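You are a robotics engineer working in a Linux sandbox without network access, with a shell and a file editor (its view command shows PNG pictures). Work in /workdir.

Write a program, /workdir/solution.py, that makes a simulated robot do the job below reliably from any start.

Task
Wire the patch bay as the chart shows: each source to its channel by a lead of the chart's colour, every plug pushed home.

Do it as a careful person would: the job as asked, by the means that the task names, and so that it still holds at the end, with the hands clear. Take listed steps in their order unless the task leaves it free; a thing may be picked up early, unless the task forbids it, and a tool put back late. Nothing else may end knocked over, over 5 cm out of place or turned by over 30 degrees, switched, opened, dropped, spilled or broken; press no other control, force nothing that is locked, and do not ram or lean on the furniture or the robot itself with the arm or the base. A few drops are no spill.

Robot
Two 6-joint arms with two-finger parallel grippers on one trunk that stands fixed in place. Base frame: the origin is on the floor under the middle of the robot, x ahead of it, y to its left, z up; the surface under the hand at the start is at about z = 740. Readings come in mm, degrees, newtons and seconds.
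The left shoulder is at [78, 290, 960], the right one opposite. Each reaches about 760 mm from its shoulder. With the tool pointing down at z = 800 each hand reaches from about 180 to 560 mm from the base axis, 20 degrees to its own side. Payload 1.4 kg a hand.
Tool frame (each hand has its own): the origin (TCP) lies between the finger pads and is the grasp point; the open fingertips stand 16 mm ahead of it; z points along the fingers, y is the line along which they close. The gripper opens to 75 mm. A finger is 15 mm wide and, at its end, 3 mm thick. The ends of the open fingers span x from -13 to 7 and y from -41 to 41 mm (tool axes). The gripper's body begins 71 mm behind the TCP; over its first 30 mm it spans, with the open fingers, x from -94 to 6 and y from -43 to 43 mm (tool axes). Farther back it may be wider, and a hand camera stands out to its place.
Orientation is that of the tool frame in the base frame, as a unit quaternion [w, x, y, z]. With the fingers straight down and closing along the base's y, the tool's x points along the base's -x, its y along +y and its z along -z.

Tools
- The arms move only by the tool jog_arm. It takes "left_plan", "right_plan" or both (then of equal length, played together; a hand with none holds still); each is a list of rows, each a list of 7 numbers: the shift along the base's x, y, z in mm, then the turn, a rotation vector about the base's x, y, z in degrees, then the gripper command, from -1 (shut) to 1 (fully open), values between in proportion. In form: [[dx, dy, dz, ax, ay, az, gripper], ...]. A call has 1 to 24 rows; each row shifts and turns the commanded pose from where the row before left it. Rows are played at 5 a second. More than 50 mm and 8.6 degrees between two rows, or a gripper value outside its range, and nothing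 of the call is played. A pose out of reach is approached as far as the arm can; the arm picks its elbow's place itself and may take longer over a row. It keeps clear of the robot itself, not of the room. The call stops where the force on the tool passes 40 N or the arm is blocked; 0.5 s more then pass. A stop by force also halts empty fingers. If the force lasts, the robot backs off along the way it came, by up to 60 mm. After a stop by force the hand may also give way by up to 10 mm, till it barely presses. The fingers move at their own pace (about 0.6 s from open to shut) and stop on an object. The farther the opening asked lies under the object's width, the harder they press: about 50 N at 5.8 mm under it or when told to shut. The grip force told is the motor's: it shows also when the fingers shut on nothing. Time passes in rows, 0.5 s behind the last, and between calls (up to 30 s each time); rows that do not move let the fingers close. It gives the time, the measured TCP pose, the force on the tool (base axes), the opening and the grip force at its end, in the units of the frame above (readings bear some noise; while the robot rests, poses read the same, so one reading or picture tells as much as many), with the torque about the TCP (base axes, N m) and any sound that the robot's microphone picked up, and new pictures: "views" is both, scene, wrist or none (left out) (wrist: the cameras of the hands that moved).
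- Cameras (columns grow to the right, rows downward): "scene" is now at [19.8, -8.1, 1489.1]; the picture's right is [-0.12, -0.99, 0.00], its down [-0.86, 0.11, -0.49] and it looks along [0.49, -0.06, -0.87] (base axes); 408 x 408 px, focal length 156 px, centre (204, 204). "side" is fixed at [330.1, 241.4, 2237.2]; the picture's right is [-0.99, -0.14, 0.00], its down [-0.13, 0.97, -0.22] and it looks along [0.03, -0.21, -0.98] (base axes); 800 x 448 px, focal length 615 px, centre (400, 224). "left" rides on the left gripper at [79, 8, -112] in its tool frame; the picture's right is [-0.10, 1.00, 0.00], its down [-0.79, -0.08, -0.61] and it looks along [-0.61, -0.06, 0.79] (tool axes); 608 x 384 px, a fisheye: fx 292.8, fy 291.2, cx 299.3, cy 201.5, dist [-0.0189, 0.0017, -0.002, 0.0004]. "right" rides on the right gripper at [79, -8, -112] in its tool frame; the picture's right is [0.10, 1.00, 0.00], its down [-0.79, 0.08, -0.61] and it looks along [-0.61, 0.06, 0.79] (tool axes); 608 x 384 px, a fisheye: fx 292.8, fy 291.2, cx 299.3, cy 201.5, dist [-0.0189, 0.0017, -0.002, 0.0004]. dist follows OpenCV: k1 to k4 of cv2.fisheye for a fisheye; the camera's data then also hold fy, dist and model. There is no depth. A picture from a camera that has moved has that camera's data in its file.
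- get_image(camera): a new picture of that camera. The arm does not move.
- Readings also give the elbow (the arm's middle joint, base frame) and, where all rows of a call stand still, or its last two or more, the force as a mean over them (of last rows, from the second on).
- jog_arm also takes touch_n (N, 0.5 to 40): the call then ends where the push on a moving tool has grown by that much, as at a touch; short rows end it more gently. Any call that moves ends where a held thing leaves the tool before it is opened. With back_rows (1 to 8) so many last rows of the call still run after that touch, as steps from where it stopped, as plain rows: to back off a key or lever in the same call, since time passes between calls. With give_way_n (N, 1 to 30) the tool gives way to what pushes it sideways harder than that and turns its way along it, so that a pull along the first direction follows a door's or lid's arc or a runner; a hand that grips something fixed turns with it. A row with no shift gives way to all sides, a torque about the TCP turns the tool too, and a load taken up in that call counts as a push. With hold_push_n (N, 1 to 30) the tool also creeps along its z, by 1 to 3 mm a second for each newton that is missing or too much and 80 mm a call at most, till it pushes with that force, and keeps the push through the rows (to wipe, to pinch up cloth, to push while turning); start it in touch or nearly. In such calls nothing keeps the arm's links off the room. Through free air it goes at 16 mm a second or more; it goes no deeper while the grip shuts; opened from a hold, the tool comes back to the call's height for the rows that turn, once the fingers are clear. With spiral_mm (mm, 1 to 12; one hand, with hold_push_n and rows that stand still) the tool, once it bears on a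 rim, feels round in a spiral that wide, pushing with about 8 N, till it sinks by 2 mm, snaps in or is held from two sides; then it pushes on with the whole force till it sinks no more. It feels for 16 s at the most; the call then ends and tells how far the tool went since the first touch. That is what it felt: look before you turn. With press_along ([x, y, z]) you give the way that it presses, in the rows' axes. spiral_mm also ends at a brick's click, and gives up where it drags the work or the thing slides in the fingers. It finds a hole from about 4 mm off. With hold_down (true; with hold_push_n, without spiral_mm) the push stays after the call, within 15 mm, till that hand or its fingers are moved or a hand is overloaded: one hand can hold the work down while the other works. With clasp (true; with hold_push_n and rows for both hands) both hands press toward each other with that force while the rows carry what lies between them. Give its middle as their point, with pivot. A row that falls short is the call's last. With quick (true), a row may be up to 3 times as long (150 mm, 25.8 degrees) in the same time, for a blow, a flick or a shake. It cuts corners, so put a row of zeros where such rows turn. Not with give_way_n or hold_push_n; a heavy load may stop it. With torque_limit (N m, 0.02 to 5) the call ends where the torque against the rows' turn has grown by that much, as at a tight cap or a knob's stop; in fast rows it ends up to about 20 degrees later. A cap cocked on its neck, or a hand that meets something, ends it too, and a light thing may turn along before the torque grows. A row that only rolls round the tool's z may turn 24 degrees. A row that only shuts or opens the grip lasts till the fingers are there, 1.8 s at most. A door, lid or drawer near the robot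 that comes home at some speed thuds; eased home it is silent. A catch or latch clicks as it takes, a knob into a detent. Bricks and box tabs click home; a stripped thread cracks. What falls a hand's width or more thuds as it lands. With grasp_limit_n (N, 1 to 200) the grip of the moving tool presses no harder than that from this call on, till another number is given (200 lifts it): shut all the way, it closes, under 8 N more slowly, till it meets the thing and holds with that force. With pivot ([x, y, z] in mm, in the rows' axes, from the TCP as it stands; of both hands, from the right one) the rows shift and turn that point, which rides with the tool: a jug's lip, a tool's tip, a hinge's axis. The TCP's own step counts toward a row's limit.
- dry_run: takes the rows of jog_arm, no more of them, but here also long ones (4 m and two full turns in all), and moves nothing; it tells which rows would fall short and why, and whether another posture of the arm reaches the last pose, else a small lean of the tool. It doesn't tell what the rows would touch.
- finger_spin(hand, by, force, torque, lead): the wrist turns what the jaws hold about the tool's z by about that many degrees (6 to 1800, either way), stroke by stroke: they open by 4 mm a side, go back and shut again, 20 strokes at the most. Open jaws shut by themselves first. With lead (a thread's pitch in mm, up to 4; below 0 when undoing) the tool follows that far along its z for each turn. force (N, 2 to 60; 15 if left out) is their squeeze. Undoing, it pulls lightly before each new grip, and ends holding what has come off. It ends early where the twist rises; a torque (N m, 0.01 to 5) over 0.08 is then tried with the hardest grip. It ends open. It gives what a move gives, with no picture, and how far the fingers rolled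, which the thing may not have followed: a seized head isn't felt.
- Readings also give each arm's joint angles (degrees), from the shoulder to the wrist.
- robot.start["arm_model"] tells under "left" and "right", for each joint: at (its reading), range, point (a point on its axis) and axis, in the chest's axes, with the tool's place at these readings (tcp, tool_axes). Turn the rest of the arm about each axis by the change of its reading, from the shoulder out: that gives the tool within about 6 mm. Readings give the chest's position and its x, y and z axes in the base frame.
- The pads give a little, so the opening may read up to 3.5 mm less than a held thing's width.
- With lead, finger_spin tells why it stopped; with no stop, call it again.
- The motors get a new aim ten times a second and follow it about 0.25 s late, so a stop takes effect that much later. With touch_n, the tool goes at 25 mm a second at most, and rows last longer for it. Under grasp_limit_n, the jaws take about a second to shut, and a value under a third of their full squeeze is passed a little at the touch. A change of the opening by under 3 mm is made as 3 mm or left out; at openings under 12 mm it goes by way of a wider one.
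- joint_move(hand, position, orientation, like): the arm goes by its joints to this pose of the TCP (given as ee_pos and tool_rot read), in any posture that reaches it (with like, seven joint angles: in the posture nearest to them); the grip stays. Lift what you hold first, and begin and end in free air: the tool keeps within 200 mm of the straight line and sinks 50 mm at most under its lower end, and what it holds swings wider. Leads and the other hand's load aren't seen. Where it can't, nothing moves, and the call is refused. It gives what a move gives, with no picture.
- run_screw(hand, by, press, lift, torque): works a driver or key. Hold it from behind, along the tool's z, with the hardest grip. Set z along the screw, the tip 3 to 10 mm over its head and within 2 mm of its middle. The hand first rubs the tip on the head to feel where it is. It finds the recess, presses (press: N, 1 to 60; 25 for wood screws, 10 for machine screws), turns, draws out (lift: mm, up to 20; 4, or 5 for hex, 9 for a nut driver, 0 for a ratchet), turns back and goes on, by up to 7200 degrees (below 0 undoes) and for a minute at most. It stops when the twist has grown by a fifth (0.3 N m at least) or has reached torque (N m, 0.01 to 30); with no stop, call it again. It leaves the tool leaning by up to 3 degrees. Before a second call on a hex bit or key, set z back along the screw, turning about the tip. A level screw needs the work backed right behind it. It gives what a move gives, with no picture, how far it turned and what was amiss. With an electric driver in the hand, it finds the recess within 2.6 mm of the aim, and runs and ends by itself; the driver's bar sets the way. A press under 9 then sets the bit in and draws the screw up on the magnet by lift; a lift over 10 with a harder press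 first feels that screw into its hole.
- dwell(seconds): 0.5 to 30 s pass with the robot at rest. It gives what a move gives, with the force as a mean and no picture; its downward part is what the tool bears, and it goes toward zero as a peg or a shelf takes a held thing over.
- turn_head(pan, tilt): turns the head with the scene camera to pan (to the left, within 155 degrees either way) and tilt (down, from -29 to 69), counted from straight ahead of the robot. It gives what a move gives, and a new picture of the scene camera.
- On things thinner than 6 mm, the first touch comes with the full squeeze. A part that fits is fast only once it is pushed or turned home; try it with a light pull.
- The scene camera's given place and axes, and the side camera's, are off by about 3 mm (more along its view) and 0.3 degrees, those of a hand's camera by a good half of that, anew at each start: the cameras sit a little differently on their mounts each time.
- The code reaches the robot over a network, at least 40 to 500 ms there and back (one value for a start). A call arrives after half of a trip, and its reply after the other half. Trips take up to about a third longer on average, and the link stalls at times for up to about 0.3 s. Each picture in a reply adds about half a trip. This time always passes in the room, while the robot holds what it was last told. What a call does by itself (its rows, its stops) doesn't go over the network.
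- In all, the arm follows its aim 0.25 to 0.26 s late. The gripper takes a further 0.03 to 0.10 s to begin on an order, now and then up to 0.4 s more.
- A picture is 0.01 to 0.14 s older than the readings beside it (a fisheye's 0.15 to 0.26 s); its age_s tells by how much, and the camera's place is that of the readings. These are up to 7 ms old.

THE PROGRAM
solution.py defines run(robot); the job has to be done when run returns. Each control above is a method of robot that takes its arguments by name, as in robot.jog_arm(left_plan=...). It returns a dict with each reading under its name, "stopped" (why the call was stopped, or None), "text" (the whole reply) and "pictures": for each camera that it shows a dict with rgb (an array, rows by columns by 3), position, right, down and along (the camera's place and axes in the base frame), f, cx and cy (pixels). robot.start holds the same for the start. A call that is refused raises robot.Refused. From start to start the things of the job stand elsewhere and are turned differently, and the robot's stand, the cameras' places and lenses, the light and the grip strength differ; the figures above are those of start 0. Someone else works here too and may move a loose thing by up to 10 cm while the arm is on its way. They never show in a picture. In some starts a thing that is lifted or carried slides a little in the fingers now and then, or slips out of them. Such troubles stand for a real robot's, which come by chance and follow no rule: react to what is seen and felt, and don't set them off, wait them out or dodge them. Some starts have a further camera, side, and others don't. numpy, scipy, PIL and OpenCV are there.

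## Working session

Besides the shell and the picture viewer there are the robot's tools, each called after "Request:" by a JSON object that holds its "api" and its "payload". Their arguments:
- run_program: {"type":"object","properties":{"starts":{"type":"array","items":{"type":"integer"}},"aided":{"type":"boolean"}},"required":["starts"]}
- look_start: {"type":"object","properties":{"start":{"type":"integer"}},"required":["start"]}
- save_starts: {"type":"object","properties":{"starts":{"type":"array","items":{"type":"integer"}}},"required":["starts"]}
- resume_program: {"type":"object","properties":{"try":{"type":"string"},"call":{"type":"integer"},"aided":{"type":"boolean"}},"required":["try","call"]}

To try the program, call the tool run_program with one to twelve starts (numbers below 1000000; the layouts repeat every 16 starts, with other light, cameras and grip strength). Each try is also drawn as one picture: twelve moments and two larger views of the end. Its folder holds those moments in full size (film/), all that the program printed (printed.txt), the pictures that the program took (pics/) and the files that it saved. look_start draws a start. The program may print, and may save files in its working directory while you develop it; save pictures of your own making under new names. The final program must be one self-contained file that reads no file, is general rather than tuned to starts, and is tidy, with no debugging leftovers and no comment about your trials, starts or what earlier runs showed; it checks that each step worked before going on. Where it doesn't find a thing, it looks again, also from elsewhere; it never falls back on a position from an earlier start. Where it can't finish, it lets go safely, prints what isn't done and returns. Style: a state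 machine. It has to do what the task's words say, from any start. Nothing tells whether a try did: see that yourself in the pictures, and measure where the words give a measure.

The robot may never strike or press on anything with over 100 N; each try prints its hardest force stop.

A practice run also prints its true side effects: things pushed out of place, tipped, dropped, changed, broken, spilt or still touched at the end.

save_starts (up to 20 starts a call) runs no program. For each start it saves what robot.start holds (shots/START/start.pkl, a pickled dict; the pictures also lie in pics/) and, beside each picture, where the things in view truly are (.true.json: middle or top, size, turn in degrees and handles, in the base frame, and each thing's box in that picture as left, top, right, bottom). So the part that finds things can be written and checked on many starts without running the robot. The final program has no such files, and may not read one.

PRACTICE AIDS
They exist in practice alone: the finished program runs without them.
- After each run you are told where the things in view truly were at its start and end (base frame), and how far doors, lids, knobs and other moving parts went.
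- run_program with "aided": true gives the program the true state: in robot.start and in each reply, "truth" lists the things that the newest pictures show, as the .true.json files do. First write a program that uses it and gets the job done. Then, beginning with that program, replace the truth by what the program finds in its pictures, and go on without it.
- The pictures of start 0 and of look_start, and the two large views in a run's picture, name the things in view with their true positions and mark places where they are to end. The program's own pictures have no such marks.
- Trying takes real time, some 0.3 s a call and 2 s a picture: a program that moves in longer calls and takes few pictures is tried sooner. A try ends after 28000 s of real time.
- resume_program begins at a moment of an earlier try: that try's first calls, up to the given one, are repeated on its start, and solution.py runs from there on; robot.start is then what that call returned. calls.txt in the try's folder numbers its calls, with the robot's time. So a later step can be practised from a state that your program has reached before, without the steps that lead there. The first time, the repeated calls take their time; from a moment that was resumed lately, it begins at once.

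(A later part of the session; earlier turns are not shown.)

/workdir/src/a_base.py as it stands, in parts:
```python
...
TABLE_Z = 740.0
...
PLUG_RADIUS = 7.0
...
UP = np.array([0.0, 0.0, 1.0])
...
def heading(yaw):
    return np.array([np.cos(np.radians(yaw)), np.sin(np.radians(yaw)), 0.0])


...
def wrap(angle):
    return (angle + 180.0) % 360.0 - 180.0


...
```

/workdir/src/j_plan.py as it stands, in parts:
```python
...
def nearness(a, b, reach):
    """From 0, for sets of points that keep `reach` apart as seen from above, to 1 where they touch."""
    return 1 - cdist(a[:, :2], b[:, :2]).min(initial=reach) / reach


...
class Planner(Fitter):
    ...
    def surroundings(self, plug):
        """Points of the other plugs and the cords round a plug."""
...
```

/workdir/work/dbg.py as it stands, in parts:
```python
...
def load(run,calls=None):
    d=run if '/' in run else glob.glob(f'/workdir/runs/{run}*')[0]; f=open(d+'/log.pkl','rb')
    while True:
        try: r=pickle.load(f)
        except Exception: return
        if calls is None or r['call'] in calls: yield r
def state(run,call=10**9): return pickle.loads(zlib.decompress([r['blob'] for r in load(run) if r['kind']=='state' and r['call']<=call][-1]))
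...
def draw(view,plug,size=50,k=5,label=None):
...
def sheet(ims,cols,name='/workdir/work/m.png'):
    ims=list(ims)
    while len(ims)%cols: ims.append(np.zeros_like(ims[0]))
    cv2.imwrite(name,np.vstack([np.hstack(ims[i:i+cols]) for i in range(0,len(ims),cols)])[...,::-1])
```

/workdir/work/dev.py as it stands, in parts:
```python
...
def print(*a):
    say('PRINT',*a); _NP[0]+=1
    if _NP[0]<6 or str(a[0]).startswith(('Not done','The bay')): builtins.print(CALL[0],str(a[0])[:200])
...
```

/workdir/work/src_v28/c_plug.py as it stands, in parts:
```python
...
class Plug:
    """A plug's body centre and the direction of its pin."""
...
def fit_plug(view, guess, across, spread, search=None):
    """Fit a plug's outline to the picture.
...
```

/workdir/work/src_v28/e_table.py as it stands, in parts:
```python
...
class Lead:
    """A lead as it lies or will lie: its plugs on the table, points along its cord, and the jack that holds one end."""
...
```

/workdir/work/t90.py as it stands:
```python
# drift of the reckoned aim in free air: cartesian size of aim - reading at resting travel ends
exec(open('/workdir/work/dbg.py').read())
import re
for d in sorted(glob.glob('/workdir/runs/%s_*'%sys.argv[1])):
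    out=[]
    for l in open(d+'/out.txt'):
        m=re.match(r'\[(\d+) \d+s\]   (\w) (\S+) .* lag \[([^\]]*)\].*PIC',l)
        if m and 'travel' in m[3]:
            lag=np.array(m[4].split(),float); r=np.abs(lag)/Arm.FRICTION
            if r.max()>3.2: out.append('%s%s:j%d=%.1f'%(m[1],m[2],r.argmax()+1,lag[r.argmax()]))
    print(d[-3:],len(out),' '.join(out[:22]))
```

```bash
cd /workdir && cat > work/t95.py <<'E'
import re,glob,numpy as np,sys
for d in sorted(sum([glob.glob('/workdir/runs/%s_*'%r) for r in sys.argv[1:]],[])):
    for l in open(d+'/out.txt'):
        if 'LAID' not in l: continue
        m=re.findall(r'\((-?\d+),(-?\d+),(-?\d+)\)>\((-?\d+),(-?\d+),(-?\d+)\)',l)
        if len(m)<2: continue
        a,b=np.array(m,float); c,s=np.cos(np.radians(a[2])),np.sin(np.radians(a[2])); R=np.array([[c,s],[-s,c]])
        p=R@(b[:2]-a[:2]); sg=np.sign(p[1]) or 1
        w=lambda x:(x+180)%360-180
        f=lambda q:'(%4d,%4d,%4d)'%(*(R@(q[:2]-a[:2])*[1,sg]),sg*w(q[2]-a[2]))
        print('plan',f(b[:3]),'got',f(b[3:]),'held',f(a[3:]),d[-12:],l.split()[0],l.split('LAID')[1].split('bend')[0])
E
python3 work/t95.py 025 026 027 028 029 030 | sort -t'(' -k2 -n
```

```text
plan (-309,   1,-180) got (-240, -32,-136) held (   1,   5, -36) s/027_start7 [140  r (5, 0, 170) 
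plan (-309,   1,-180) got (-320, -20, 176) held ( -12,   5,   9) s/027_start7 [83  r (20, 0, 0) 
plan (-308,   0, 179) got (-297, -37,-154) held ( -13,   1,  -7) /026_start13 [248  l (5, 14, 20) 
plan (-308,   0, 180) got (-270,  -7, 160) held (   5,  -3,   8) s/026_start3 [113  r (5, 0, -180) 
plan (-308,   0, 180) got (-274, -24, 168) held (   4,   7,  22) s/026_start6 [120  l (5, 0, 160) 
plan (-308,   0, 180) got (-274, -42, 169) held (  -8,   8,  20) s/026_start0 [112  l (5, 0, -180) 
plan (-308,   0, 180) got (-275,  -4, 166) held (   4,  -2,   8) /026_start12 [116  l (5, 0, -180) 
plan (-308,   0, 180) got (-290,   7, 166) held (   0,   2,   1) /026_start12 [142  l (20, 0, 0) 
plan (-308,   0,-180) got (-302,   2, 166) held (  -8,   4,  18) s/027_start5 [116  r (20, 0, 0) 
plan (-308,   0,-180) got (-307,   1, 167) held (   0,  -1,  10) s/027_start3 [258  r (48, 0, 0) 
plan (-308,   0,-180) got (-308,  -5, 171) held (  -5,   5,   9) s/027_start5 [144  r (48, 0, 0) 
plan (-307,   0, 179) got (-309,  11,-171) held (  -2,   4,  -7) s/027_start5 [261  r (48, 0, 0) 
plan (-307,   0, 180) got ( -12, -11,  -8) held ( -12, -11,  -8) 028_start643 [417  l (20, 0, 0) 
plan (-307,   0, 180) got (-169, 190, -18) held ( -10, -18,  46) s/026_start9 [121  r (5, 0, -160) 
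plan (-307,   0, 180) got (-280,  72, 156) held (  -2,  -5,   2) /026_start13 [121  r (5, 7, -180) 
plan (-307,   0, 180) got (-307,  -9, 174) held (  -6,  14,  -6) /026_start11 [239  l (20, 0, 0) 
plan (-307,   0,-179) got (-298,   5,-167) held (   0,  -7, -10) /027_start10 [146  l (20, 0, -180) 
plan (-307,   0,-180) got (-178, -70, 143) held (  80, -73,  40) /026_start10 [245  l (48, 0, 10) 
plan (-307,   0,-180) got (-296, -41,-162) held (   0,  -3,  -2) /026_start11 [209  r (20, 0, -180) 
plan (-307,   0,-180) got (-305,   6, 167) held (  -3,   3,   9) s/027_start6 [114  l (48, 0, 0) 
plan (-307,   4, 179) got (-308,  11, 168) held ( -12,   1,  19) s/027_start2 [106  r (5, 0, -10) 
plan (-306,   0, 180) got (-263,  46, 148) held (   7,  -5,   8) s/026_start7 [106  r (5, 0, -180) 
plan (-306,   0,-180) got (-298,  44,-173) held ( -19, -22, -30) s/026_start9 [95  l (20, 0, 0) 
plan (-306,   4, 179) got (-274,  16, 157) held (   0,   0,  20) /027_start12 [175  l (5, -7, 170) 
plan (-294,  72, 151) got (-274,  72, 142) held (  -2,   0,  -7) /027_start11 [192  r (5, 0, -170) 
plan (-293,  77, 150) got (-282, 109, 173) held ( -14,  -8, -34) s/026_start1 [211  r (5, 0, -10) 
plan (-293,  77, 150) got (-285,  76,-172) held (  -3,   0, -36) /027_start12 [148  r (48, 0, 0) 
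plan (-293,  77, 150) got (-289,  70,-180) held (  -8,   1, -33) s/027_start3 [133  l (48, 0, 0) 
plan (-293,  78, 150) got (-286,  67, 148) held (  -7,   6,   8) s/027_start4 [107  r (20, 0, 0) 
plan (-293,  79, 150) got (-174,  39, 115) held (   4,   8,  50) /027_start10 [115  r (48, 0, 0) 
plan (-293,  79, 150) got (-267,  83, 139) held (   4,   7,   0) s/027_start7 [204  l (48, 0, 0) 
plan (-292,  77, 150) got (-284, 101, 166) held (   5,   2, -29) s/027_start3 [105  l (5, 0, -10) 
plan (-292,  77, 151) got (-265, 110, 145) held (   2,   0,  -5) s/027_start3 [167  r (20, 0, -180) 
plan (-292,  78, 150) got ( -88,  -7, -21) held ( -88,  -7, -21) /026_start11 [118  l (5, -7, 150) 
plan (-292,  78, 150) got (-285,  72, 147) held (   0,   0,   5) s/027_start5 [201  r (20, 0, 0) 
plan (-292,  78, 150) got (-287,  90, 145) held ( -12,   7,   4) /027_start11 [282  l (48, 0, 0) 
plan (-292,  78, 150) got (-289,  51, 151) held ( -13,   0,  15) /026_start13 [147  r (20, 0, 0) 
plan (-292,  78, 150) got (-289,  58, 150) held ( -10,   7,  10) /026_start10 [274  r (20, 0, 0) 
plan (-292,  78, 150) got (-298,  35, 165) held (  -1,  17,   0) s/027_start6 [173  r (35, 0, 170) 
plan (-292,  79, 150) got (-129, 186,-170) held (  -4,   0,   9) s/027_start0 [202  r (48, -7, 20) 
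plan (-292,  79, 150) got (-280,  79, 146) held (   4,  10,   3) /027_start11 [254  r (48, 0, -30) 
plan (-292,  79, 150) got (-297,  69, 148) held ( -10,  -4,   6) s/026_start0 [269  r (5, 0, 0) 
plan (-292,  79, 150) got (-298,   8,-160) held (   0,   3, -17) /026_start10 [117  r (5, 7, -160) 
plan (-292,  79, 150) got (-477,  91,  -4) held (   0,   7,  -5) s/027_start0 [176  r (5, 0, -180) 
plan (-291,  76, 149) got (-295,  44, 151) held (  -6,   1,   4) s/026_start9 [148  r (20, -21, -20) 
plan (-291,  77, 150) got (-288,  58, 155) held (  -2,   7,   4) s/027_start4 [142  r (48, 0, -20) 
plan (-291,  77, 150) got (-292,  56, 148) held ( -10,   6,  26) s/026_start2 [227  r (35, 7, 20) 
plan (-291,  77, 150) got (-299,  51, 139) held ( -23,  -1,  15) 028_start652 [520  r (20, -7, -10) 
plan (-291,  77, 150) got (-310,  58, 133) held ( -47,   0,  19) 028_start652 [646  r (5, 0, 0) 
plan (-291,  77, 151) got (-275,  81, 141) held (  -3,   0,   2) /027_start15 [118  l (48, 0, 10) 
plan (-291,  78, 149) got (-222,  60, 124) held (  -4,  -4,  29) s/026_start3 [51  l (20, 0, 0) 
plan (-291,  78, 149) got (-276, 106, 145) held (  -7,  15,  -1) s/027_start4 [270  r (48, 0, 0) 
plan (-291,  78, 149) got (-354,  82, 148) held (   5, -11,  -4) s/026_start9 [241  r (48, 0, 10) 
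plan (-291,  78, 150) got (   9,  -4,   0) held (   9,  -4,   0) s/027_start7 [113  l (48, 0, 10) 
plan (-291,  78, 150) got (-136,  87, -45) held (-136,  87, -45) s/026_start6 [266  r (48, 0, 0) 
plan (-291,  78, 150) got (-232,   0, -43) held ( -15,   2,  29) /026_start10 [144  r (20, 0, 10) 
plan (-291,  78, 150) got (-261,  49, 131) held ( -12,  -1,  26) /026_start13 [51  r (20, 0, 0) 
plan (-291,  78, 150) got (-281,  42, 131) held ( -37, -13,  26) 028_start647 [725  r (35, -14, -40) 
plan (-291,  78, 150) got (-289,  73, 144) held ( -10,   0,   3) s/026_start6 [53  r (20, 0, 0) 
plan (-291,  78, 150) got (-291,  73, 148) held (   1,  -3,   1) s/026_start0 [238  r (48, -7, -40) 
plan (-291,  78, 150) got (-296,  63, 151) held (   0,   0,   2) /026_start10 [84  l (20, 0, 0) 
plan (-291,  78, 150) got (-302,  80, 157) held (  -7,   3,   0) /026_start13 [281  l (5, 0, -10) 
plan (-291,  78, 150) got (-304,  74, 180) held (  -7,  -4, -27) /027_start15 [202  r (48, 0, 0) 
plan (-291,  79, 150) got (-272,  89,-170) held ( -14,  -4, -28) s/026_start2 [168  r (20, 0, 10) 
plan (-291,  79, 150) got (-288,  53,-176) held (   5,  10,  -8) s/026_start2 [108  r (20, 0, -180) 
plan (-290,  77, 150) got (-281,  26, 147) held (   3,  -9,  12) 028_start643 [447  l (48.0, 7, 40) 
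plan (-290,  77, 150) got (-282,  62, 145) held (  -8,   1,   8) s/026_start7 [252  r (5, 0, 0) 
plan (-289,  84, 149) got (-296,  51, 148) held (  -6,   4,  10) s/026_start3 [186  r (20, 0, 0) 
plan (-252, 140, 121) got (-281, 128, 166) held (   0,   0, -36) /027_start11 [61  r (48, 0, -10) 
plan (-250, 143, 120) got (-236, 148, 172) held ( -15,   2, -38) s/026_start0 [145  l (20, 0, 0) 
plan (-250, 143, 120) got (-250, 141, 129) held (  -5,   4,   1) s/027_start0 [232  r (48, 0, -20) 
plan (-250, 144, 120) got (-243, 147, 163) held (   2, -11, -43) s/027_start3 [71  r (48, 0, -20) 
plan (-250, 144, 120) got (-302, 137, 123) held (  -3,  13,  23) s/026_start1 [239  l (20, 0, 0) 
plan (-250, 144, 120) got (-508, 172,  52) held (  -1, -19,   2) /027_start10 [235  l (48, 0, 0) 
plan (-250, 144, 121) got (-255, 185, 157) held (  -4,  10, -52) s/026_start3 [156  r (20, 0, 0) 
plan (-249, 142, 120) got (-179,  21,  57) held (-116, -37,  41) s/027_start0 [50  r (48, 0, -30) 
plan (-249, 142, 120) got (-205, 152, 142) held (   0,  -1,  -3) s/026_start3 [219  r (5, 0, -180) 
plan (-249, 143, 120) got (-190, 126,  98) held (   9,  -1,  25) /026_start12 [293  r (5, -7, -180) 
plan (-249, 143, 120) got (-215, 147, 109) held (  -2,  -2,   4) s/027_start9 [113  r (5, 0, -10) 
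plan (-249, 143, 120) got (-287, 111, 160) held (  -4,  -7, -28) s/026_start3 [246  l (20, 0, 0) 
plan (-249, 144, 119) got (-230, 135, 120) held (  -1,   7,   1) s/027_start9 [243  r (48, 0, 0) 
plan (-249, 144, 120) got (-210, 158, 111) held (   1,  12,  -7) s/026_start6 [157  r (35, 0, 0) 
plan (-249, 144, 120) got (-215, 100,-160) held (   2,   0, -37) /026_start10 [203  l (5, 0, 140) 
plan (-249, 144, 120) got (-224, 157, 118) held (   3, -10, -11) /027_start10 [56  r (48, 0, 0) 
plan (-249, 144, 120) got (-233, 131, 124) held (   0,  -2,   3) /026_start11 [148  r (20, 0, -20) 
plan (-249, 144, 120) got (-242, 102, 121) held (  -2, -10,   6) /026_start11 [62  r (20, 0, 0) 
plan (-249, 144, 120) got (-251, 142, 134) held (  -1,  -2,   2) s/027_start6 [245  r (48, 0, -30) 
plan (-249, 144, 120) got (-252, 142, 123) held ( -13,  -2,  -4) 028_start653 [613  l (5, 14, 20) 
plan (-249, 144, 120) got (-255, 142, 129) held (   0,   9,  -1) s/027_start0 [151  l (48, 0, 10) 
plan (-249, 144, 120) got (-271, 129, 138) held (   1,  12,   0) 028_start653 [835  r (48.0, -7, -40) 
plan (-249, 144, 120) got (-317, 130, -26) held (  -6,  -4,  24) s/026_start5 [110  r (5, 0, -180) 
plan (-249, 144, 120) got (-322, 149, -64) held (   6,   3,  11) s/027_start4 [173  l (5, 0, -160) 
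plan (-249, 144, 120) got (-323, 233, 104) held (  -9,  -4,  22) /026_start12 [175  l (20, 0, 0) 
plan (-248, 143, 120) got (-247, 195, 104) held ( -36,  12,  -7) 028_start650 [781  r (20, -21, 0) 
plan (-248, 144, 120) got (-241, 147, 121) held (  -9,   0,  -3) 028_start649 [348  r (20, -21, -10) 
plan (-248, 144, 120) got (-272, 101, 131) held (  -2, -11,   7) /026_start12 [231  r (20, 0, 0) 
plan (-247, 147, 119) got (-197,  77,-164) held (  -6,  -4,  -2) s/026_start9 [209  r (5, 0, 170) 
plan (-187, 185,  90) got (  -7, -13,   2) held (  -7, -13,   2) /027_start15 [173  r (20, 0, 0) 
plan (-187, 185,  90) got (-182, 173, 105) held (   0,   7,   0) s/027_start6 [51  l (48, 0, 0) 
plan (-187, 185,  90) got (-182, 175, 104) held (  -3,  -2,  -2) /026_start13 [83  r (20, 0, 0) 
plan (-187, 186,  89) got (-160, 181,  84) held (   4,   5,  -3) s/026_start1 [183  l (5, 0, -180) 
plan (-187, 186,  89) got (-182, 174, 101) held (  -3,  14,   3) s/026_start7 [51  r (20, 0, 0) 
plan (-187, 186,  89) got (-187, 195, 107) held (   2,   9, -13) s/026_start7 [225  r (20, 0, 0) 
plan (-187, 186,  90) got (-152, 130, -65) held (-152, 130, -65) s/026_start7 [80  r (20, 0, 0) 
plan (-187, 187,  89) got (-172, 197,  94) held (   2,   4, -10) /027_start12 [238  l (48, 0, 0) 
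plan (-187, 187,  90) got (-148, 179,  86) held (   7,  -7,  -8) /027_start12 [84  r (48, 0, -30) 
plan (-187, 187,  90) got (-149, 130,  93) held (   0,  -2,  -2) s/027_start5 [81  l (48, 0, 10) 
plan (-187, 187,  90) got (-183, 196, 127) held (  -8,  -1,  -2) s/027_start2 [267  l (20, 0, 0) 
plan (-187, 187,  90) got (-193, 158, 104) held (   0,   2,   0) s/027_start4 [307  l (20, 0, 0) 
plan (-186, 186,  89) got (-172, 181,  97) held (  -3,  16,   2) s/027_start9 [290  r (20, 0, 0) 
plan (-186, 186,  89) got (-175, 181, 102) held (   0,   6,  -2) s/027_start9 [52  l (48, 0, 0) 
plan (-186, 186,  89) got (-181, 159, 108) held (   7,   2,  18) /026_start13 [215  l (5, -7, 160) 
plan (-186, 186,  89) got (-186, 179, 106) held (  14,   4,  -6) s/027_start9 [148  r (48, -7, -20) 
plan (-186, 186,  90) got (   2,  -2,   4) held (   2,  -2,   4) /026_start11 [269  l (20, 0, 0) 
plan (-186, 186,  90) got (-115, 142,  -4) held (   1,   5,   2) s/027_start0 [260  r (48, 0, 0) 
plan (-186, 186,  90) got (-127, 108,  75) held ( -10,  10,  26) /027_start10 [176  r (20, 0, 0) 
plan (-186, 186,  90) got (-153, 139,  91) held (  -3,  -5,   2) s/026_start9 [58  l (48, 7, 30) 
plan (-186, 186,  90) got (-167, 149,  88) held (  -8,  -2,   8) s/027_start2 [165  l (20, 0, 0) 
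plan (-186, 186,  90) got (-179, 165,  99) held (  -7,  -4,  -4) /026_start12 [88  r (20, 0, 0) 
plan (-186, 186,  90) got (-183, 168,  89) held (  -1,   6,  -5) /026_start12 [260  l (35, 0, 0) 
plan (-186, 186,  90) got (-237, 160, 163) held (  -3, -13, -41) s/026_start5 [81  l (48, 7, 30) 
plan (-186, 187,  90) got ( -79,  92,  93) held (   7,  12,  -2) s/026_start0 [204  l (20, 0, -180) 
plan (-186, 187,  90) got (-104, 146,  69) held (  -8, -12,   3) /026_start12 [54  r (20, 0, 0) 
plan (-186, 187,  90) got (-131, 177,  97) held (   0,   0,  -3) s/026_start5 [205  r (5, 0, 150) 
plan (-186, 187,  90) got (-160, 186,  95) held (   3,   4,  -3) s/027_start4 [79  l (48, 0, 0) 
plan (-186, 187,  90) got (-175, 168, 104) held (   4,   0,  -2) s/027_start4 [236  r (48, 0, -10) 
plan (-186, 187,  90) got (-187, 182, 103) held (   0,   3,  -5) /026_start11 [90  r (5, 0, -20) 
plan (-186, 187,  90) got (-189, 167, 105) held (  -2,   0,  -3) /027_start15 [144  l (5, 0, -180) 
plan (-185, 185,  90) got (-118, 109,  75) held (  -7,  -7,  20) /027_start15 [84  r (20, 0, 0) 
plan (-185, 185,  90) got (-174, 188,  97) held (  -3,  12,  -3) s/027_start0 [88  l (48, 0, -40) 
plan (-185, 186,  90) got (-143, 169,  79) held (  -6,  -4,  -8) s/026_start2 [138  l (35, 0, 0) 
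plan (-185, 186,  90) got (-143, 176,  88) held (  -6,  -3,  -5) s/026_start7 [135  r (20, 0, 0) 
plan (-185, 187,  90) got (-152, 164,  92) held (   7,  -1,   4) 028_start651 [654  r (48.0, -7, -40) 
plan (-185, 187,  90) got (-174, 137, 117) held (  -5,   1,  27) s/027_start2 [197  l (48, 0, 0) 
plan (-183, 190,  89) got (-188, 202,  95) held (   2,   2,  -5) /027_start11 [91  l (48, 0, 0) 
plan (-117, 200,  60) got ( -10, 182, 119) held ( -17,  15, -29) s/026_start1 [267  l (5, 0, -170) 
plan (-117, 200,  60) got (-118, 190,  79) held (  -1,   3,  -4) s/027_start6 [84  r (48, 0, -30) 
plan (-116, 199,  60) got (-123, 172,  75) held (  -6,   6,  -1) s/027_start0 [116  l (20, 0, 0) 
plan (-116, 201,  60) got ( -63, 137,  47) held ( -19,  -1,  -1) s/026_start5 [235  l (20, 0, 0) 
plan (-116, 201,  60) got ( -76, 132,  86) held (   1,  22, -27) s/027_start5 [174  l (5, -7, 150) 
plan (-116, 201,  60) got ( -85, 117,  91) held (   0,  15, -17) s/026_start7 [193  l (20, 0, -180) 
plan (-116, 201,  60) got ( -93, 184,  74) held (  10,   0,  -5) 030_start811 [350  r (48.0, -14, -30) 
plan (-116, 201,  61) got (   1, 155,  34) held (   9,  -8,  -4) s/026_start6 [217  l (5, -7, 150) 
plan (-116, 201,  61) got ( -24, 175,  49) held (   3,  -6, -10) /026_start12 [202  r (5, 7, -150) 
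plan (-115, 200,  59) got (-112, 180,  76) held (  -6,  -3,  -3) s/027_start9 [206  l (20, 0, 0) 
plan (-115, 200,  60) got ( -66, 209,  66) held (   9,   4,  -7) 028_start641 [697  r (20, 0, -180) 
plan (-115, 200,  60) got ( -79, 173,  28) held (  -1,   0, -15) s/026_start2 [200  l (20, 0, -180) 
plan (-115, 200,  60) got ( -87, 175,  58) held (  -5,  -7, -13) /027_start11 [162  r (48, 0, 0) 
plan (-115, 200,  60) got ( -90, 160,  64) held (  -1,  -4,  -2) s/026_start2 [82  r (20, 0, -10) 
plan (-115, 200,  60) got (-110, 165,  68) held (  -5, -10,  -3) /027_start15 [52  l (48, 0, 0) 
plan (-115, 200,  60) got (-122, 204,  78) held (  -7,   9,  -4) s/026_start5 [273  l (20, 0, 0) 
plan (-115, 200,  60) got (-123, 215, -29) held ( -19,   5, -18) s/026_start5 [138  r (20, 0, 0) 
plan (-115, 200,  60) got (-144, 143,  79) held (  -9,  -7,   4) s/026_start2 [257  l (20, 0, 10) 
plan (-115, 201,  59) got ( -84, 151,  91) held (  16,  13,  18) s/026_start7 [287  l (20, 0, -180) 
plan (-115, 201,  60) got ( -92, 194,  70) held (   0,  -2, -14) s/026_start5 [49  l (20, 0, 0) 
plan (-115, 201,  60) got ( -93, 134,  59) held (  -4,  -9,   4) 028_start654 [666  r (5, -14, -20) 
plan (-115, 201,  60) got (-124, 179,  81) held (   4,  -2,  -6) s/027_start3 [226  r (48, 0, -20) 
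plan ( -53, 186,  30) got (   0,  -7, -11) held (   0,  -7, -11) /027_start11 [321  l (20, 0, 0) 
plan ( -51, 186,  30) got ( -75, 193,  61) held (  -3,   6,  -9) /027_start12 [275  l (48, 0, 0) 
plan ( -51, 187,  30) got ( -14, 150,  36) held (   0,  -3, -20) s/027_start2 [76  l (48, 0, 0) 
plan ( -51, 187,  30) got ( -45,  82,  62) held (  -5,   5,  -3) 028_start649 [666  l (48.0, 7, 20) 
plan ( -51, 187,  31) got ( -41, 149,  45) held (  -5,   0,   0) /026_start11 [178  r (20, 0, 0) 
plan ( -50, 186,  30) got ( -48, 148,  50) held (  -5,  -5,  -3) s/026_start3 [79  r (20, 0, 0) 
plan ( -50, 187,  29) got ( -39, 120,  36) held (   0,  -2,  -3) s/026_start0 [50  r (20, 0, 0) 
plan ( -50, 187,  30) got (  -5,  -1,   0) held (  -5,  -1,   0) 028_start647 [753  l (5, 0, 0) 
plan ( -50, 187,  30) got (  12, 113,  19) held (   7,  -8,   5) s/027_start2 [134  r (5, 0, -180) 
plan ( -50, 187,  30) got ( -28, 122,  38) held (   6,   4,   6) 028_start647 [877  l (42.0, 0, 0) 
plan ( -50, 187,  30) got ( -37,  62,  64) held (  -1,   2,   2) 028_start642 [673  l (35, 0, 0) 
plan ( -50, 187,  30) got ( -40, 145,  38) held (  -5,  -2,  -9) s/026_start6 [186  l (20, 0, 0) 
plan ( -50, 187,  30) got ( -42, 175,  50) held (   0,   0, -11) /026_start10 [49  l (20, 0, 0) 
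plan ( -50, 187,  30) got ( -53, 162,  33) held (  -1,   0,  -5) /026_start11 [295  l (20, 0, -180) 
plan ( -50, 187,  30) got ( -53, 175,  55) held (  -6,  -5, -14) s/026_start3 [287  r (20, 0, 0) 
plan ( -50, 187,  30) got ( -59,  87,  65) held (  -4,   2,  -6) s/027_start9 [83  r (48, 0, -20) 
plan ( -50, 187,  30) got ( -74, 157,  59) held (  -2,  -7,  -1) s/027_start4 [199  l (20, 0, 0) 
plan ( -50, 188,  30) got ( -24,  70,  65) held (  19,   1,  -2) /027_start15 [233  r (48, 0, -20) 
plan ( -50, 188,  30) got ( -26, 150,  40) held (   8,   5,   0) s/027_start7 [169  l (48, 7, 20) 
plan ( -50, 188,  30) got ( -39, 150,  47) held (   3,  -8, -10) s/026_start6 [89  l (20, 0, 0) 
plan ( -50, 188,  30) got ( -41, 175,  47) held (   5,   9,  -8) s/027_start5 [295  l (48, 7, 30) 
plan ( -50, 188,  30) got ( -48, 137,  58) held (  -8,  12, -24) s/027_start5 [229  r (48, 0, -10) 
plan ( -50, 188,  30) got ( -53, 148,  45) held (  -4,  -5,  -9) s/026_start7 [161  r (20, 0, 0) 
plan ( -50, 188,  30) got ( -53, 171,  57) held (   7,   6,  -4) /027_start11 [226  r (20, 0, 10) 
plan ( -49, 186,  30) got (   0,  -7, -24) held (   0,  -7, -24) /027_start11 [126  l (20, 0, 0) 
plan ( -49, 186,  30) got ( -30, 125,  45) held (   4, -17,   5) /026_start13 [308  r (20, 0, -180) 
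plan ( -49, 187,  30) got (   0, 146,  39) held (   4,   1,  -6) s/026_start2 [285  l (5, 0, -180) 
plan ( -49, 187,  30) got (  15, 261,  25) held (   4,   6, -30) /026_start10 [304  l (20, 0, -180) 
plan ( -49, 187,  30) got ( -56, 162,  45) held (   1,   0,  -3) s/027_start5 [49  l (48, 0, 0) 
plan ( -49, 188,  29) got ( -31, 158,  55) held (   3,  -4,   9) s/026_start0 [172  l (20, 0, 0) 
plan ( -49, 188,  29) got ( -49, 161,  36) held ( -10,   4, -12) s/026_start9 [269  r (20, 0, 0) 
plan ( -49, 188,  29) got ( -50, 167,  55) held (   8,   0,  -8) s/027_start4 [51  l (48, 0, 0) 
plan ( -49, 188,  30) got ( -45,  79,  63) held (  -3,   0,  -8) /027_start12 [305  r (20, 0, 0) 
plan ( -49, 188,  30) got ( -51, 159,  43) held (  -3,   6,  -7) s/027_start7 [50  r (48, 0, -10) 
plan ( -48, 186,  29) got ( -51, 115,  48) held (   5,   6,   9) /027_start12 [116  l (20, 0, 0) 
plan ( -48, 186,  30) got ( -45, 136,-100) held (  -3,  -2,   8) s/026_start1 [51  r (20, 0, -10) 
plan ( -48, 186,  30) got ( -49, 164,  56) held (  -9,  -1,  -5) s/027_start6 [141  l (48, 0, 0) 
plan ( -48, 186,  30) got ( -68, 152,  48) held ( -15,  -2,  -9) 030_start802 [644  r (20, -14, -40) 
plan (  -6, 219,  61) got ( -10, 140,  35) held (  21, -18, -20) 030_start815 [523  l (20, 0, 0) 
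plan (  -2, 151,   0) got (  -4, 141,  25) held ( -11,  -9, -28) /026_start13 [173  l (20, 0, 0) 
plan (   0, 151,   0) got (  -7, 106,  27) held (  -7,   0,   3) /026_start10 [169  l (20, 0, 0) 
plan (   0, 151,   0) got ( -16,  56,  50) held (   2,  -1,  -4) 030_start804 [785  l (35, 7, 30) 
plan (   0, 151,   0) got ( -16, 128,  56) held (   1,   3, -30) /027_start10 [85  l (48, 0, 0) 
plan (   0, 151,   1) got ( -70, 167,  62) held (  -4,   1, -20) 030_start806 [483  l (48.0, 7, 30) 
plan (   0, 152,   0) got (   1, 130,  24) held (  -4,   4, -13) 028_start647 [414  l (48.0, 7, 20) 
plan (   0, 152,   0) got (  -1,  42,  39) held (  -2,  11,  -1) s/026_start9 [177  l (20, 0, 0) 
plan (   0, 152,   0) got (  -2,   2,  -5) held (  -2,   2,  -5) 028_start640 [502  l (48.0, 0, 10) 
plan (   0, 152,   0) got (  -2,  30,  42) held (   3,  -1,   0) /027_start10 [204  r (48, 0, 0) 
plan (   0, 152,   0) got (  -3,   5, -13) held (  -3,   5, -13) s/026_start0 [297  r (5, -7, -180) 
plan (   0, 152,   0) got (  -4, 132,  31) held (   1,   5,  -4) 030_start807 [560  l (48.0, 7, 30) 
plan (   0, 152,   0) got (  15, 115,  17) held (   5,   0,  -6) /027_start12 [50  l (48, 0, 10) 
plan (   0, 152,   0) got (  16, 134,  24) held (   7,   0, -10) s/027_start3 [300  l (20, 0, 0) 
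plan (   0, 152,   0) got (  18, 110,  18) held (   2,  -7, -11) s/027_start6 [279  r (20, 0, 0) 
plan (   0, 152,   0) got (  36, 130,  38) held (  19,   9, -36) s/027_start9 [176  r (20, 0, -180) 
plan (   0, 152,   0) got ( -12,  51,  45) held (   3,  -1,  -1) s/026_start5 [168  r (5, 0, 0) 
plan (   0, 152,   0) got ( -13,  47,  42) held (  -4,   0,  -4) 030_start808 [625  l (35, 0, 10) 
plan (   0, 152,   0) got ( -14, 154,  30) held (  -7,   3, -18) s/026_start1 [124  l (20, 0, 0) 
plan (   0, 152,   0) got ( -16, 127,  34) held (  -4,  -7,  -4) s/027_start6 [207  l (20, 0, 0) 
plan (   0, 152,   0) got ( -20, 102,  44) held (  -4,   8, -23) s/027_start2 [49  l (48, 0, 0) 
plan (   0, 152,   0) got ( -22,  59,  52) held (   0,  -1, -13) 028_start647 [539  l (20, 0, 0) 
plan (   0, 152,   0) got ( -22, 109,  42) held (  -2,  -2, -23) s/026_start1 [81  r (5, 0, -10) 
plan (   0, 152,   0) got ( -31,  53,  54) held (  -6,  -3,   1) 030_start811 [655  l (35, 0, 0) 
plan (   0, 152,   0) got ( -38,  67,  57) held (  -2,   1,  -2) s/026_start2 [53  l (20, 0, 0) 
plan (   0, 153,   0) got (  -9,  53,  43) held (   5,  -1,  -3) s/026_start1 [157  l (20, 14, 20) 
plan (   0, 153,   0) got ( -28,  73,  58) held (  -4,   1, -12) /027_start12 [207  r (20, 0, 0) 
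plan (   0, 153,   0) got ( -30,  65,  60) held (   0,   0,   0) /027_start10 [268  r (20, 0, 0) 
plan (   0, 153,   0) got ( -38, 155, 154) held (   4,   7, -20) 028_start646 [269  l (48.0, 7, 30) 
plan (   0, 153,   1) got ( -19,  41,  47) held (  -6,  -2,   2) 030_start804 [534  r (35, 0, 0) 
plan (   0, 153,   1) got ( -22,  98,  27) held (   0,  -8,   2) /027_start15 [273  r (48, -7, -30) 
plan (   1, 150,   0) got (  25,  49, -25) held (  -3, -11,  -1) s/026_start3 [313  l (20, 0, -180) 
plan (  75, 161,  31) got (  15,  99,  20) held (  -2,  -3,  -8) 030_start815 [556  l (20, 0, 0) 
plan (  76, 161,  30) got ( -13,  64,  37) held (  -4,   6, -13) 030_start803 [715  l (48.0, 14, 40) 
plan (  76, 161,  31) got (  54, 100,  16) held (   5,  -2, -48) 030_start802 [416  l (35, 0, 0) 
plan ( 118,  74,   1) got (  16,  -3,   0) held (  16,  -3,   0) 030_start805 [659  l (48.0, 7, 30) 
plan ( 119,  75,   0) got (  -4,  17,  29) held ( -11,  -9,  -8) 030_start807 [728  r (20, -14, -30) 
plan ( 119,  75,   0) got (  -9,  19,  44) held (  -3, -12,   1) 030_start813 [616  r (48.0, -7, -30) 
plan ( 119,  75,   0) got (  14,   6,  30) held (  14,   6,  30) 030_start810 [693  l (48.0, 0, 10) 
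plan ( 119,  76,   0) got (   5,   8,  31) held (   5,   8,  31) 030_start810 [505  r (5, -14, 0) 
plan ( 119,  76,   0) got (  12, -12,  21) held (  -4,   4,   1) 030_start803 [498  l (20, 0, 0) 
```

```bash
cd /workdir && for r in 028 030; do echo == $r; cat runs/${r}_*/out.txt | grep PRINT | sed -E 's/^\[[^]]*\] PRINT //; s/(red|blue|yellow) /C /; s/(left|right)/H/g; s/row [0-9]+/row N/; s/(source|channel) [0-9]/J/g' | cut -c1-100 | sort | uniq -c | sort -rn | head -24; done; grep -h SYNC runs/030_*/out.txt | awk '{print $5,$6}' | sort | uniq -c; timeout 250 python3 work/t90.py 030 | tail -14 | cut -c1-200
```

```text
== 028
     17 PICK: the C plug isn't where it was
     14 PICK: the fingers didn't close on the plug alone
     13 SEAT: the H arm: stopped in row N (H hand): the force on the tool passed its limit at 40 N (the read
     11 SEAT: the H arm: stopped in row N (H hand): the arm was blocked; the commanded pose is now the measu
     10 The bay is wiC as the chart shows.
      6 PICK: the C plug sits badly in the fingers
      4 SHOVE: the H arm: stopped in row N (H hand): the held thing H the tool; the commanded pose is now th
      3 RECOVER: the H arm: the arm would meet the other arm
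      3 CHECK: the bay's front doesn't show
      2 SEAT: the H arm: the arm would meet the other arm
      2 PICK: the H arm: stopped in row N (H hand): the force on the tool passed its limit at 40 N (the read
      1 UNPLUG: the H arm: stopped in row N (H hand): the force on the tool passed its limit at 40 N (the re
      1 SHOVE: the fingers slid off the plug in J
      1 SHOVE: the H arm: stopped in row N (H hand): the force on the tool passed its limit at 42 N (the rea
      1 SHIFT: the H arm: stopped in row N (H hand): the held thing H the tool; the commanded pose is now th
      1 SEAT: the H arm: stopped in row N (H hand): the held thing H the tool; the commanded pose is now the
      1 SEAT: the H arm: stopped in row N (H hand): the force on the tool passed its limit at 41 N (the read
      1 RECOVER: the H arm: the arm can't take that pose from this posture
      1 Not done: J lacks its C plug; J lacks its yellow plug
      1 Not done: J lacks its C plug
== 030
     16 PICK: the C plug isn't where it was
     10 The bay is wiC as the chart shows.
      9 SEAT: the H arm: stopped in row N (H hand): the force on the tool passed its limit at 40 N (the read
      5 PICK: the C plug sits badly in the fingers
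      3 SHOVE: the H arm: stopped in row N (H hand): the held thing H the tool; the commanded pose is now th
      2 SHOVE: the H arm: stopped in row N (H hand): the force on the tool passed its limit at 40 N (the rea
      2 SHIFT: the H arm: the arm can't take that pose from this posture
      2 REGRIP: the H arm: stopped in row N (H hand): the force on the tool passed its limit at 40 N (the re
      2 REGRIP: the C plug doesn't show between the fingers
      2 RECOVER: the H arm: the arm can't take that pose from this posture
      2 PICK: the fingers didn't close on the plug alone
      2 ENTER: the bay's front doesn't show
      1 UNPLUG: the H arm: stopped in row N (H hand): the held thing H the tool; the commanded pose is now t
      1 SHIFT: the H arm: stopped in row N (H hand): the held thing H the tool; the commanded pose is now th
      1 SEAT: the bay's front doesn't show
      1 SEAT: the H arm: stopped in row N (H hand): the arm was blocked; the commanded pose is now the measu
      1 SEAT: the C plug doesn't show between the fingers
      1 Not done: J lacks its C plug; J lacks its yellow plug
      1 Not done: J lacks its C plug
      1 False 
     45 True 
802 0 
803 0 
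804 0 
805 3 736r:j3=-3.4 758r:j3=-4.2 880r:j3=-3.1
806 0 
807 0 
808 0 
810 0 
811 0 
813 0 
814 0 
815 1 562r:j3=-3.4
```

```bash
cd /workdir && cat > work/t92.py <<'E'
# replay see_lying hypotheses at all "isn't where it was" setbacks of a run set
exec(open('/workdir/work/dbg.py').read())
import re
ims=[]
for d in sorted(sum([glob.glob('/workdir/runs/%s_*'%r) for r in sys.argv[1:]],[])):
    calls=[int(m[1]) for m in re.finditer(r"\[(\d+) \d+s\] PRINT PICK: the \w+ plug isn't where",open(d+'/out.txt').read())][:6]
    if not calls: continue
    for r in load(d):
        if r['call']>max(calls): break
        if r['kind']=='state' and r['call'] in calls:
            job=pickle.loads(zlib.decompress(r['blob']))
            if job.state.name!='RECOVER': continue
            _,arm,plug,grip=job.current.hold
            raised = nearness(Lead(plug.colour, [plug]).points, job.surroundings(plug), 9) > 0
            shifts=np.arange(-18,19,1.5); fs=[]
            for lift,dip in ((2.0*raised,0),(10,0.33),(13,-0.15)):
                guess = Plug(plug.colour, [*plug.centre[:2], TABLE_Z + PLUG_RADIUS + lift], heading(plug.yaw)-dip*UP)
                fs.append(fit_plug(arm.view, guess, np.cross(UP, guess.axis), (14,14,3.2,14,4.5) if lift else (14,14,1.2,14,1.5),(shifts[::2], shifts, (0,), (-14, -7, 0, 7, 14), (0,))))
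            print(d[-3:],r['call'],int(raised),' | '.join('q%.2f %s y%d p%.0f'%(f.quality,np.round(f.centre-[*plug.centre[:2],747]),round(wrap(f.yaw-plug.yaw)),np.degrees(f.axis[2])) for f in fs))
            k=int(np.argmax([f.quality-p for f,p in zip(fs,(0,.15,.15))]))
            ims.append(draw(arm.view,fs[k],40,3,'%s:%d h%d q%.2f'%(d[-3:],r['call'],k,fs[k].quality)))
sheet(ims,6)
E
timeout 400 python3 work/t92.py 028 030
```

```text
640 508 0 q0.52 [ 5. 19. -1.] y-7 p0 | q0.61 [-13.  -0.  11.] y-1 p-12 | q0.58 [-6.  6. 12.] y-4 p2
642 679 0 q0.42 [ 0. 20.  1.] y-4 p-2 | q0.58 [-6.  2. 12.] y-1 p-10 | q0.84 [-4.  8. 13.] y-2 p-0
646 525 0 q0.36 [15. 10.  0.] y12 p-3 | q0.34 [-3.  6. 12.] y-14 p-17 | q0.42 [-14.  -5.  15.] y12 p5
647 506 0 q0.50 [12. 19. -2.] y-2 p-1 | q0.48 [ 35.  46. -12.] y7 p-17 | q0.52 [ 2.  3. 12.] y0 p7
650 237 0 q0.38 [ 3. -3. -0.] y-9 p-1 | q0.54 [ 2. -4.  4.] y-8 p-22 | q0.35 [18.  2. 11.] y-6 p10
653 194 1 q0.40 [11. 10.  2.] y5 p-3 | q0.74 [-5. -7. 19.] y0 p-21 | q0.36 [-4. -8. 12.] y8 p4
653 201 1 q0.49 [ -9. -10.  10.] y3 p-9 | q0.80 [-4. -1.  9.] y-2 p-21 | q0.43 [10.  6. 15.] y-14 p3
653 208 1 q0.45 [-6. -2. 13.] y4 p-8 | q0.76 [-8. -1. 17.] y-3 p-20 | q0.41 [ 2. 18. 16.] y10 p1
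653 215 1 q0.47 [-4. -5.  7.] y9 p-8 | q0.77 [-5. -2. 11.] y-3 p-21 | q0.39 [ 3. 10. 15.] y6 p2
653 223 1 q0.46 [-3. 13.  3.] y-12 p-4 | q0.74 [-4.  7. 10.] y-4 p-20 | q0.41 [-11.  -4.  13.] y-10 p-1
653 230 1 q0.51 [ -5. -10.   9.] y4 p-10 | q0.80 [-2. -4.  9.] y-2 p-21 | q0.39 [ 6. 10. 17.] y4 p7
654 511 0 q0.28 [12. 21.  1.] y24 p1 | q0.63 [ 8. 31. -1.] y17 p-13 | q0.36 [10. 24. 14.] y11 p7
654 603 1 q0.49 [ -1. -16.  -3.] y7 p4 | q0.40 [-5.  4. 14.] y-14 p-18 | q0.36 [-6.  3.  6.] y7 p13
802 421 0 q0.36 [ -5. -11.  -1.] y0 p1 | q0.54 [-10.  -1.  11.] y0 p-9 | q0.63 [-14.  13.  10.] y-3 p5
802 431 0 q0.48 [-14.  12.   5.] y-2 p1 | q0.53 [-11.  -2.  10.] y-3 p-12 | q0.67 [-14.  12.  11.] y-2 p5
802 441 0 q0.44 [-13.  18.  -0.] y-2 p-3 | q0.52 [-10.  -1.  10.] y-6 p-12 | q0.72 [-13.   8.  11.] y-3 p1
802 450 0 q0.41 [-11.  13.   4.] y-2 p0 | q0.57 [-10.   0.  10.] y-6 p-10 | q0.71 [-12.  10.  10.] y-2 p2
802 460 0 q0.46 [-9. 13.  3.] y-1 p-0 | q0.54 [-9. -1.  9.] y-10 p-14 | q0.75 [-12.   8.  11.] y-2 p0
805 736 0 q0.31 [-14.  13.  -2.] y8 p2 | q0.40 [-3. 21.  2.] y6 p-13 | q0.48 [-6. 11. 13.] y-1 p4
805 747 0 q0.30 [-18.   7.   0.] y0 p1 | q0.35 [10.  6.  7.] y-20 p-16 | q0.38 [ 4. 13. 13.] y-7 p6
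805 758 0 q0.32 [-13.  -6.   0.] y-4 p0 | q0.40 [14.  7.  6.] y-18 p-12 | q0.48 [12. 20. 12.] y2 p6
805 793 0 q0.44 [ 2. 24. -0.] y-11 p0 | q0.42 [-7.  7.  6.] y1 p-13 | q0.35 [ 3. 11. 11.] y-18 p9
805 823 1 q0.19 [-1.  0.  7.] y-7 p-1 | q0.37 [ 4.  3. 11.] y0 p-22 | q0.31 [-2. 26. 13.] y-19 p11
805 834 0 q0.31 [-13.  13.  -1.] y0 p0 | q0.36 [ 6. -3.  8.] y-20 p-16 | q0.39 [12. 13. 11.] y-14 p6
810 247 0 q0.38 [ 6. -3.  1.] y-16 p1 | q0.50 [ 3. -5.  6.] y-7 p-21 | q0.33 [ 8. 12.  7.] y-16 p7
810 700 1 q0.41 [10. 20. -1.] y-1 p2 | q0.53 [-8. -8. 16.] y1 p-18 | q0.50 [12. 17. 12.] y-4 p11
814 513 0 q0.36 [ 0. 20. -0.] y21 p-2 | q0.66 [ 6. 21. -0.] y25 p-9 | q0.43 [ 9. 16. 12.] y4 p3
```

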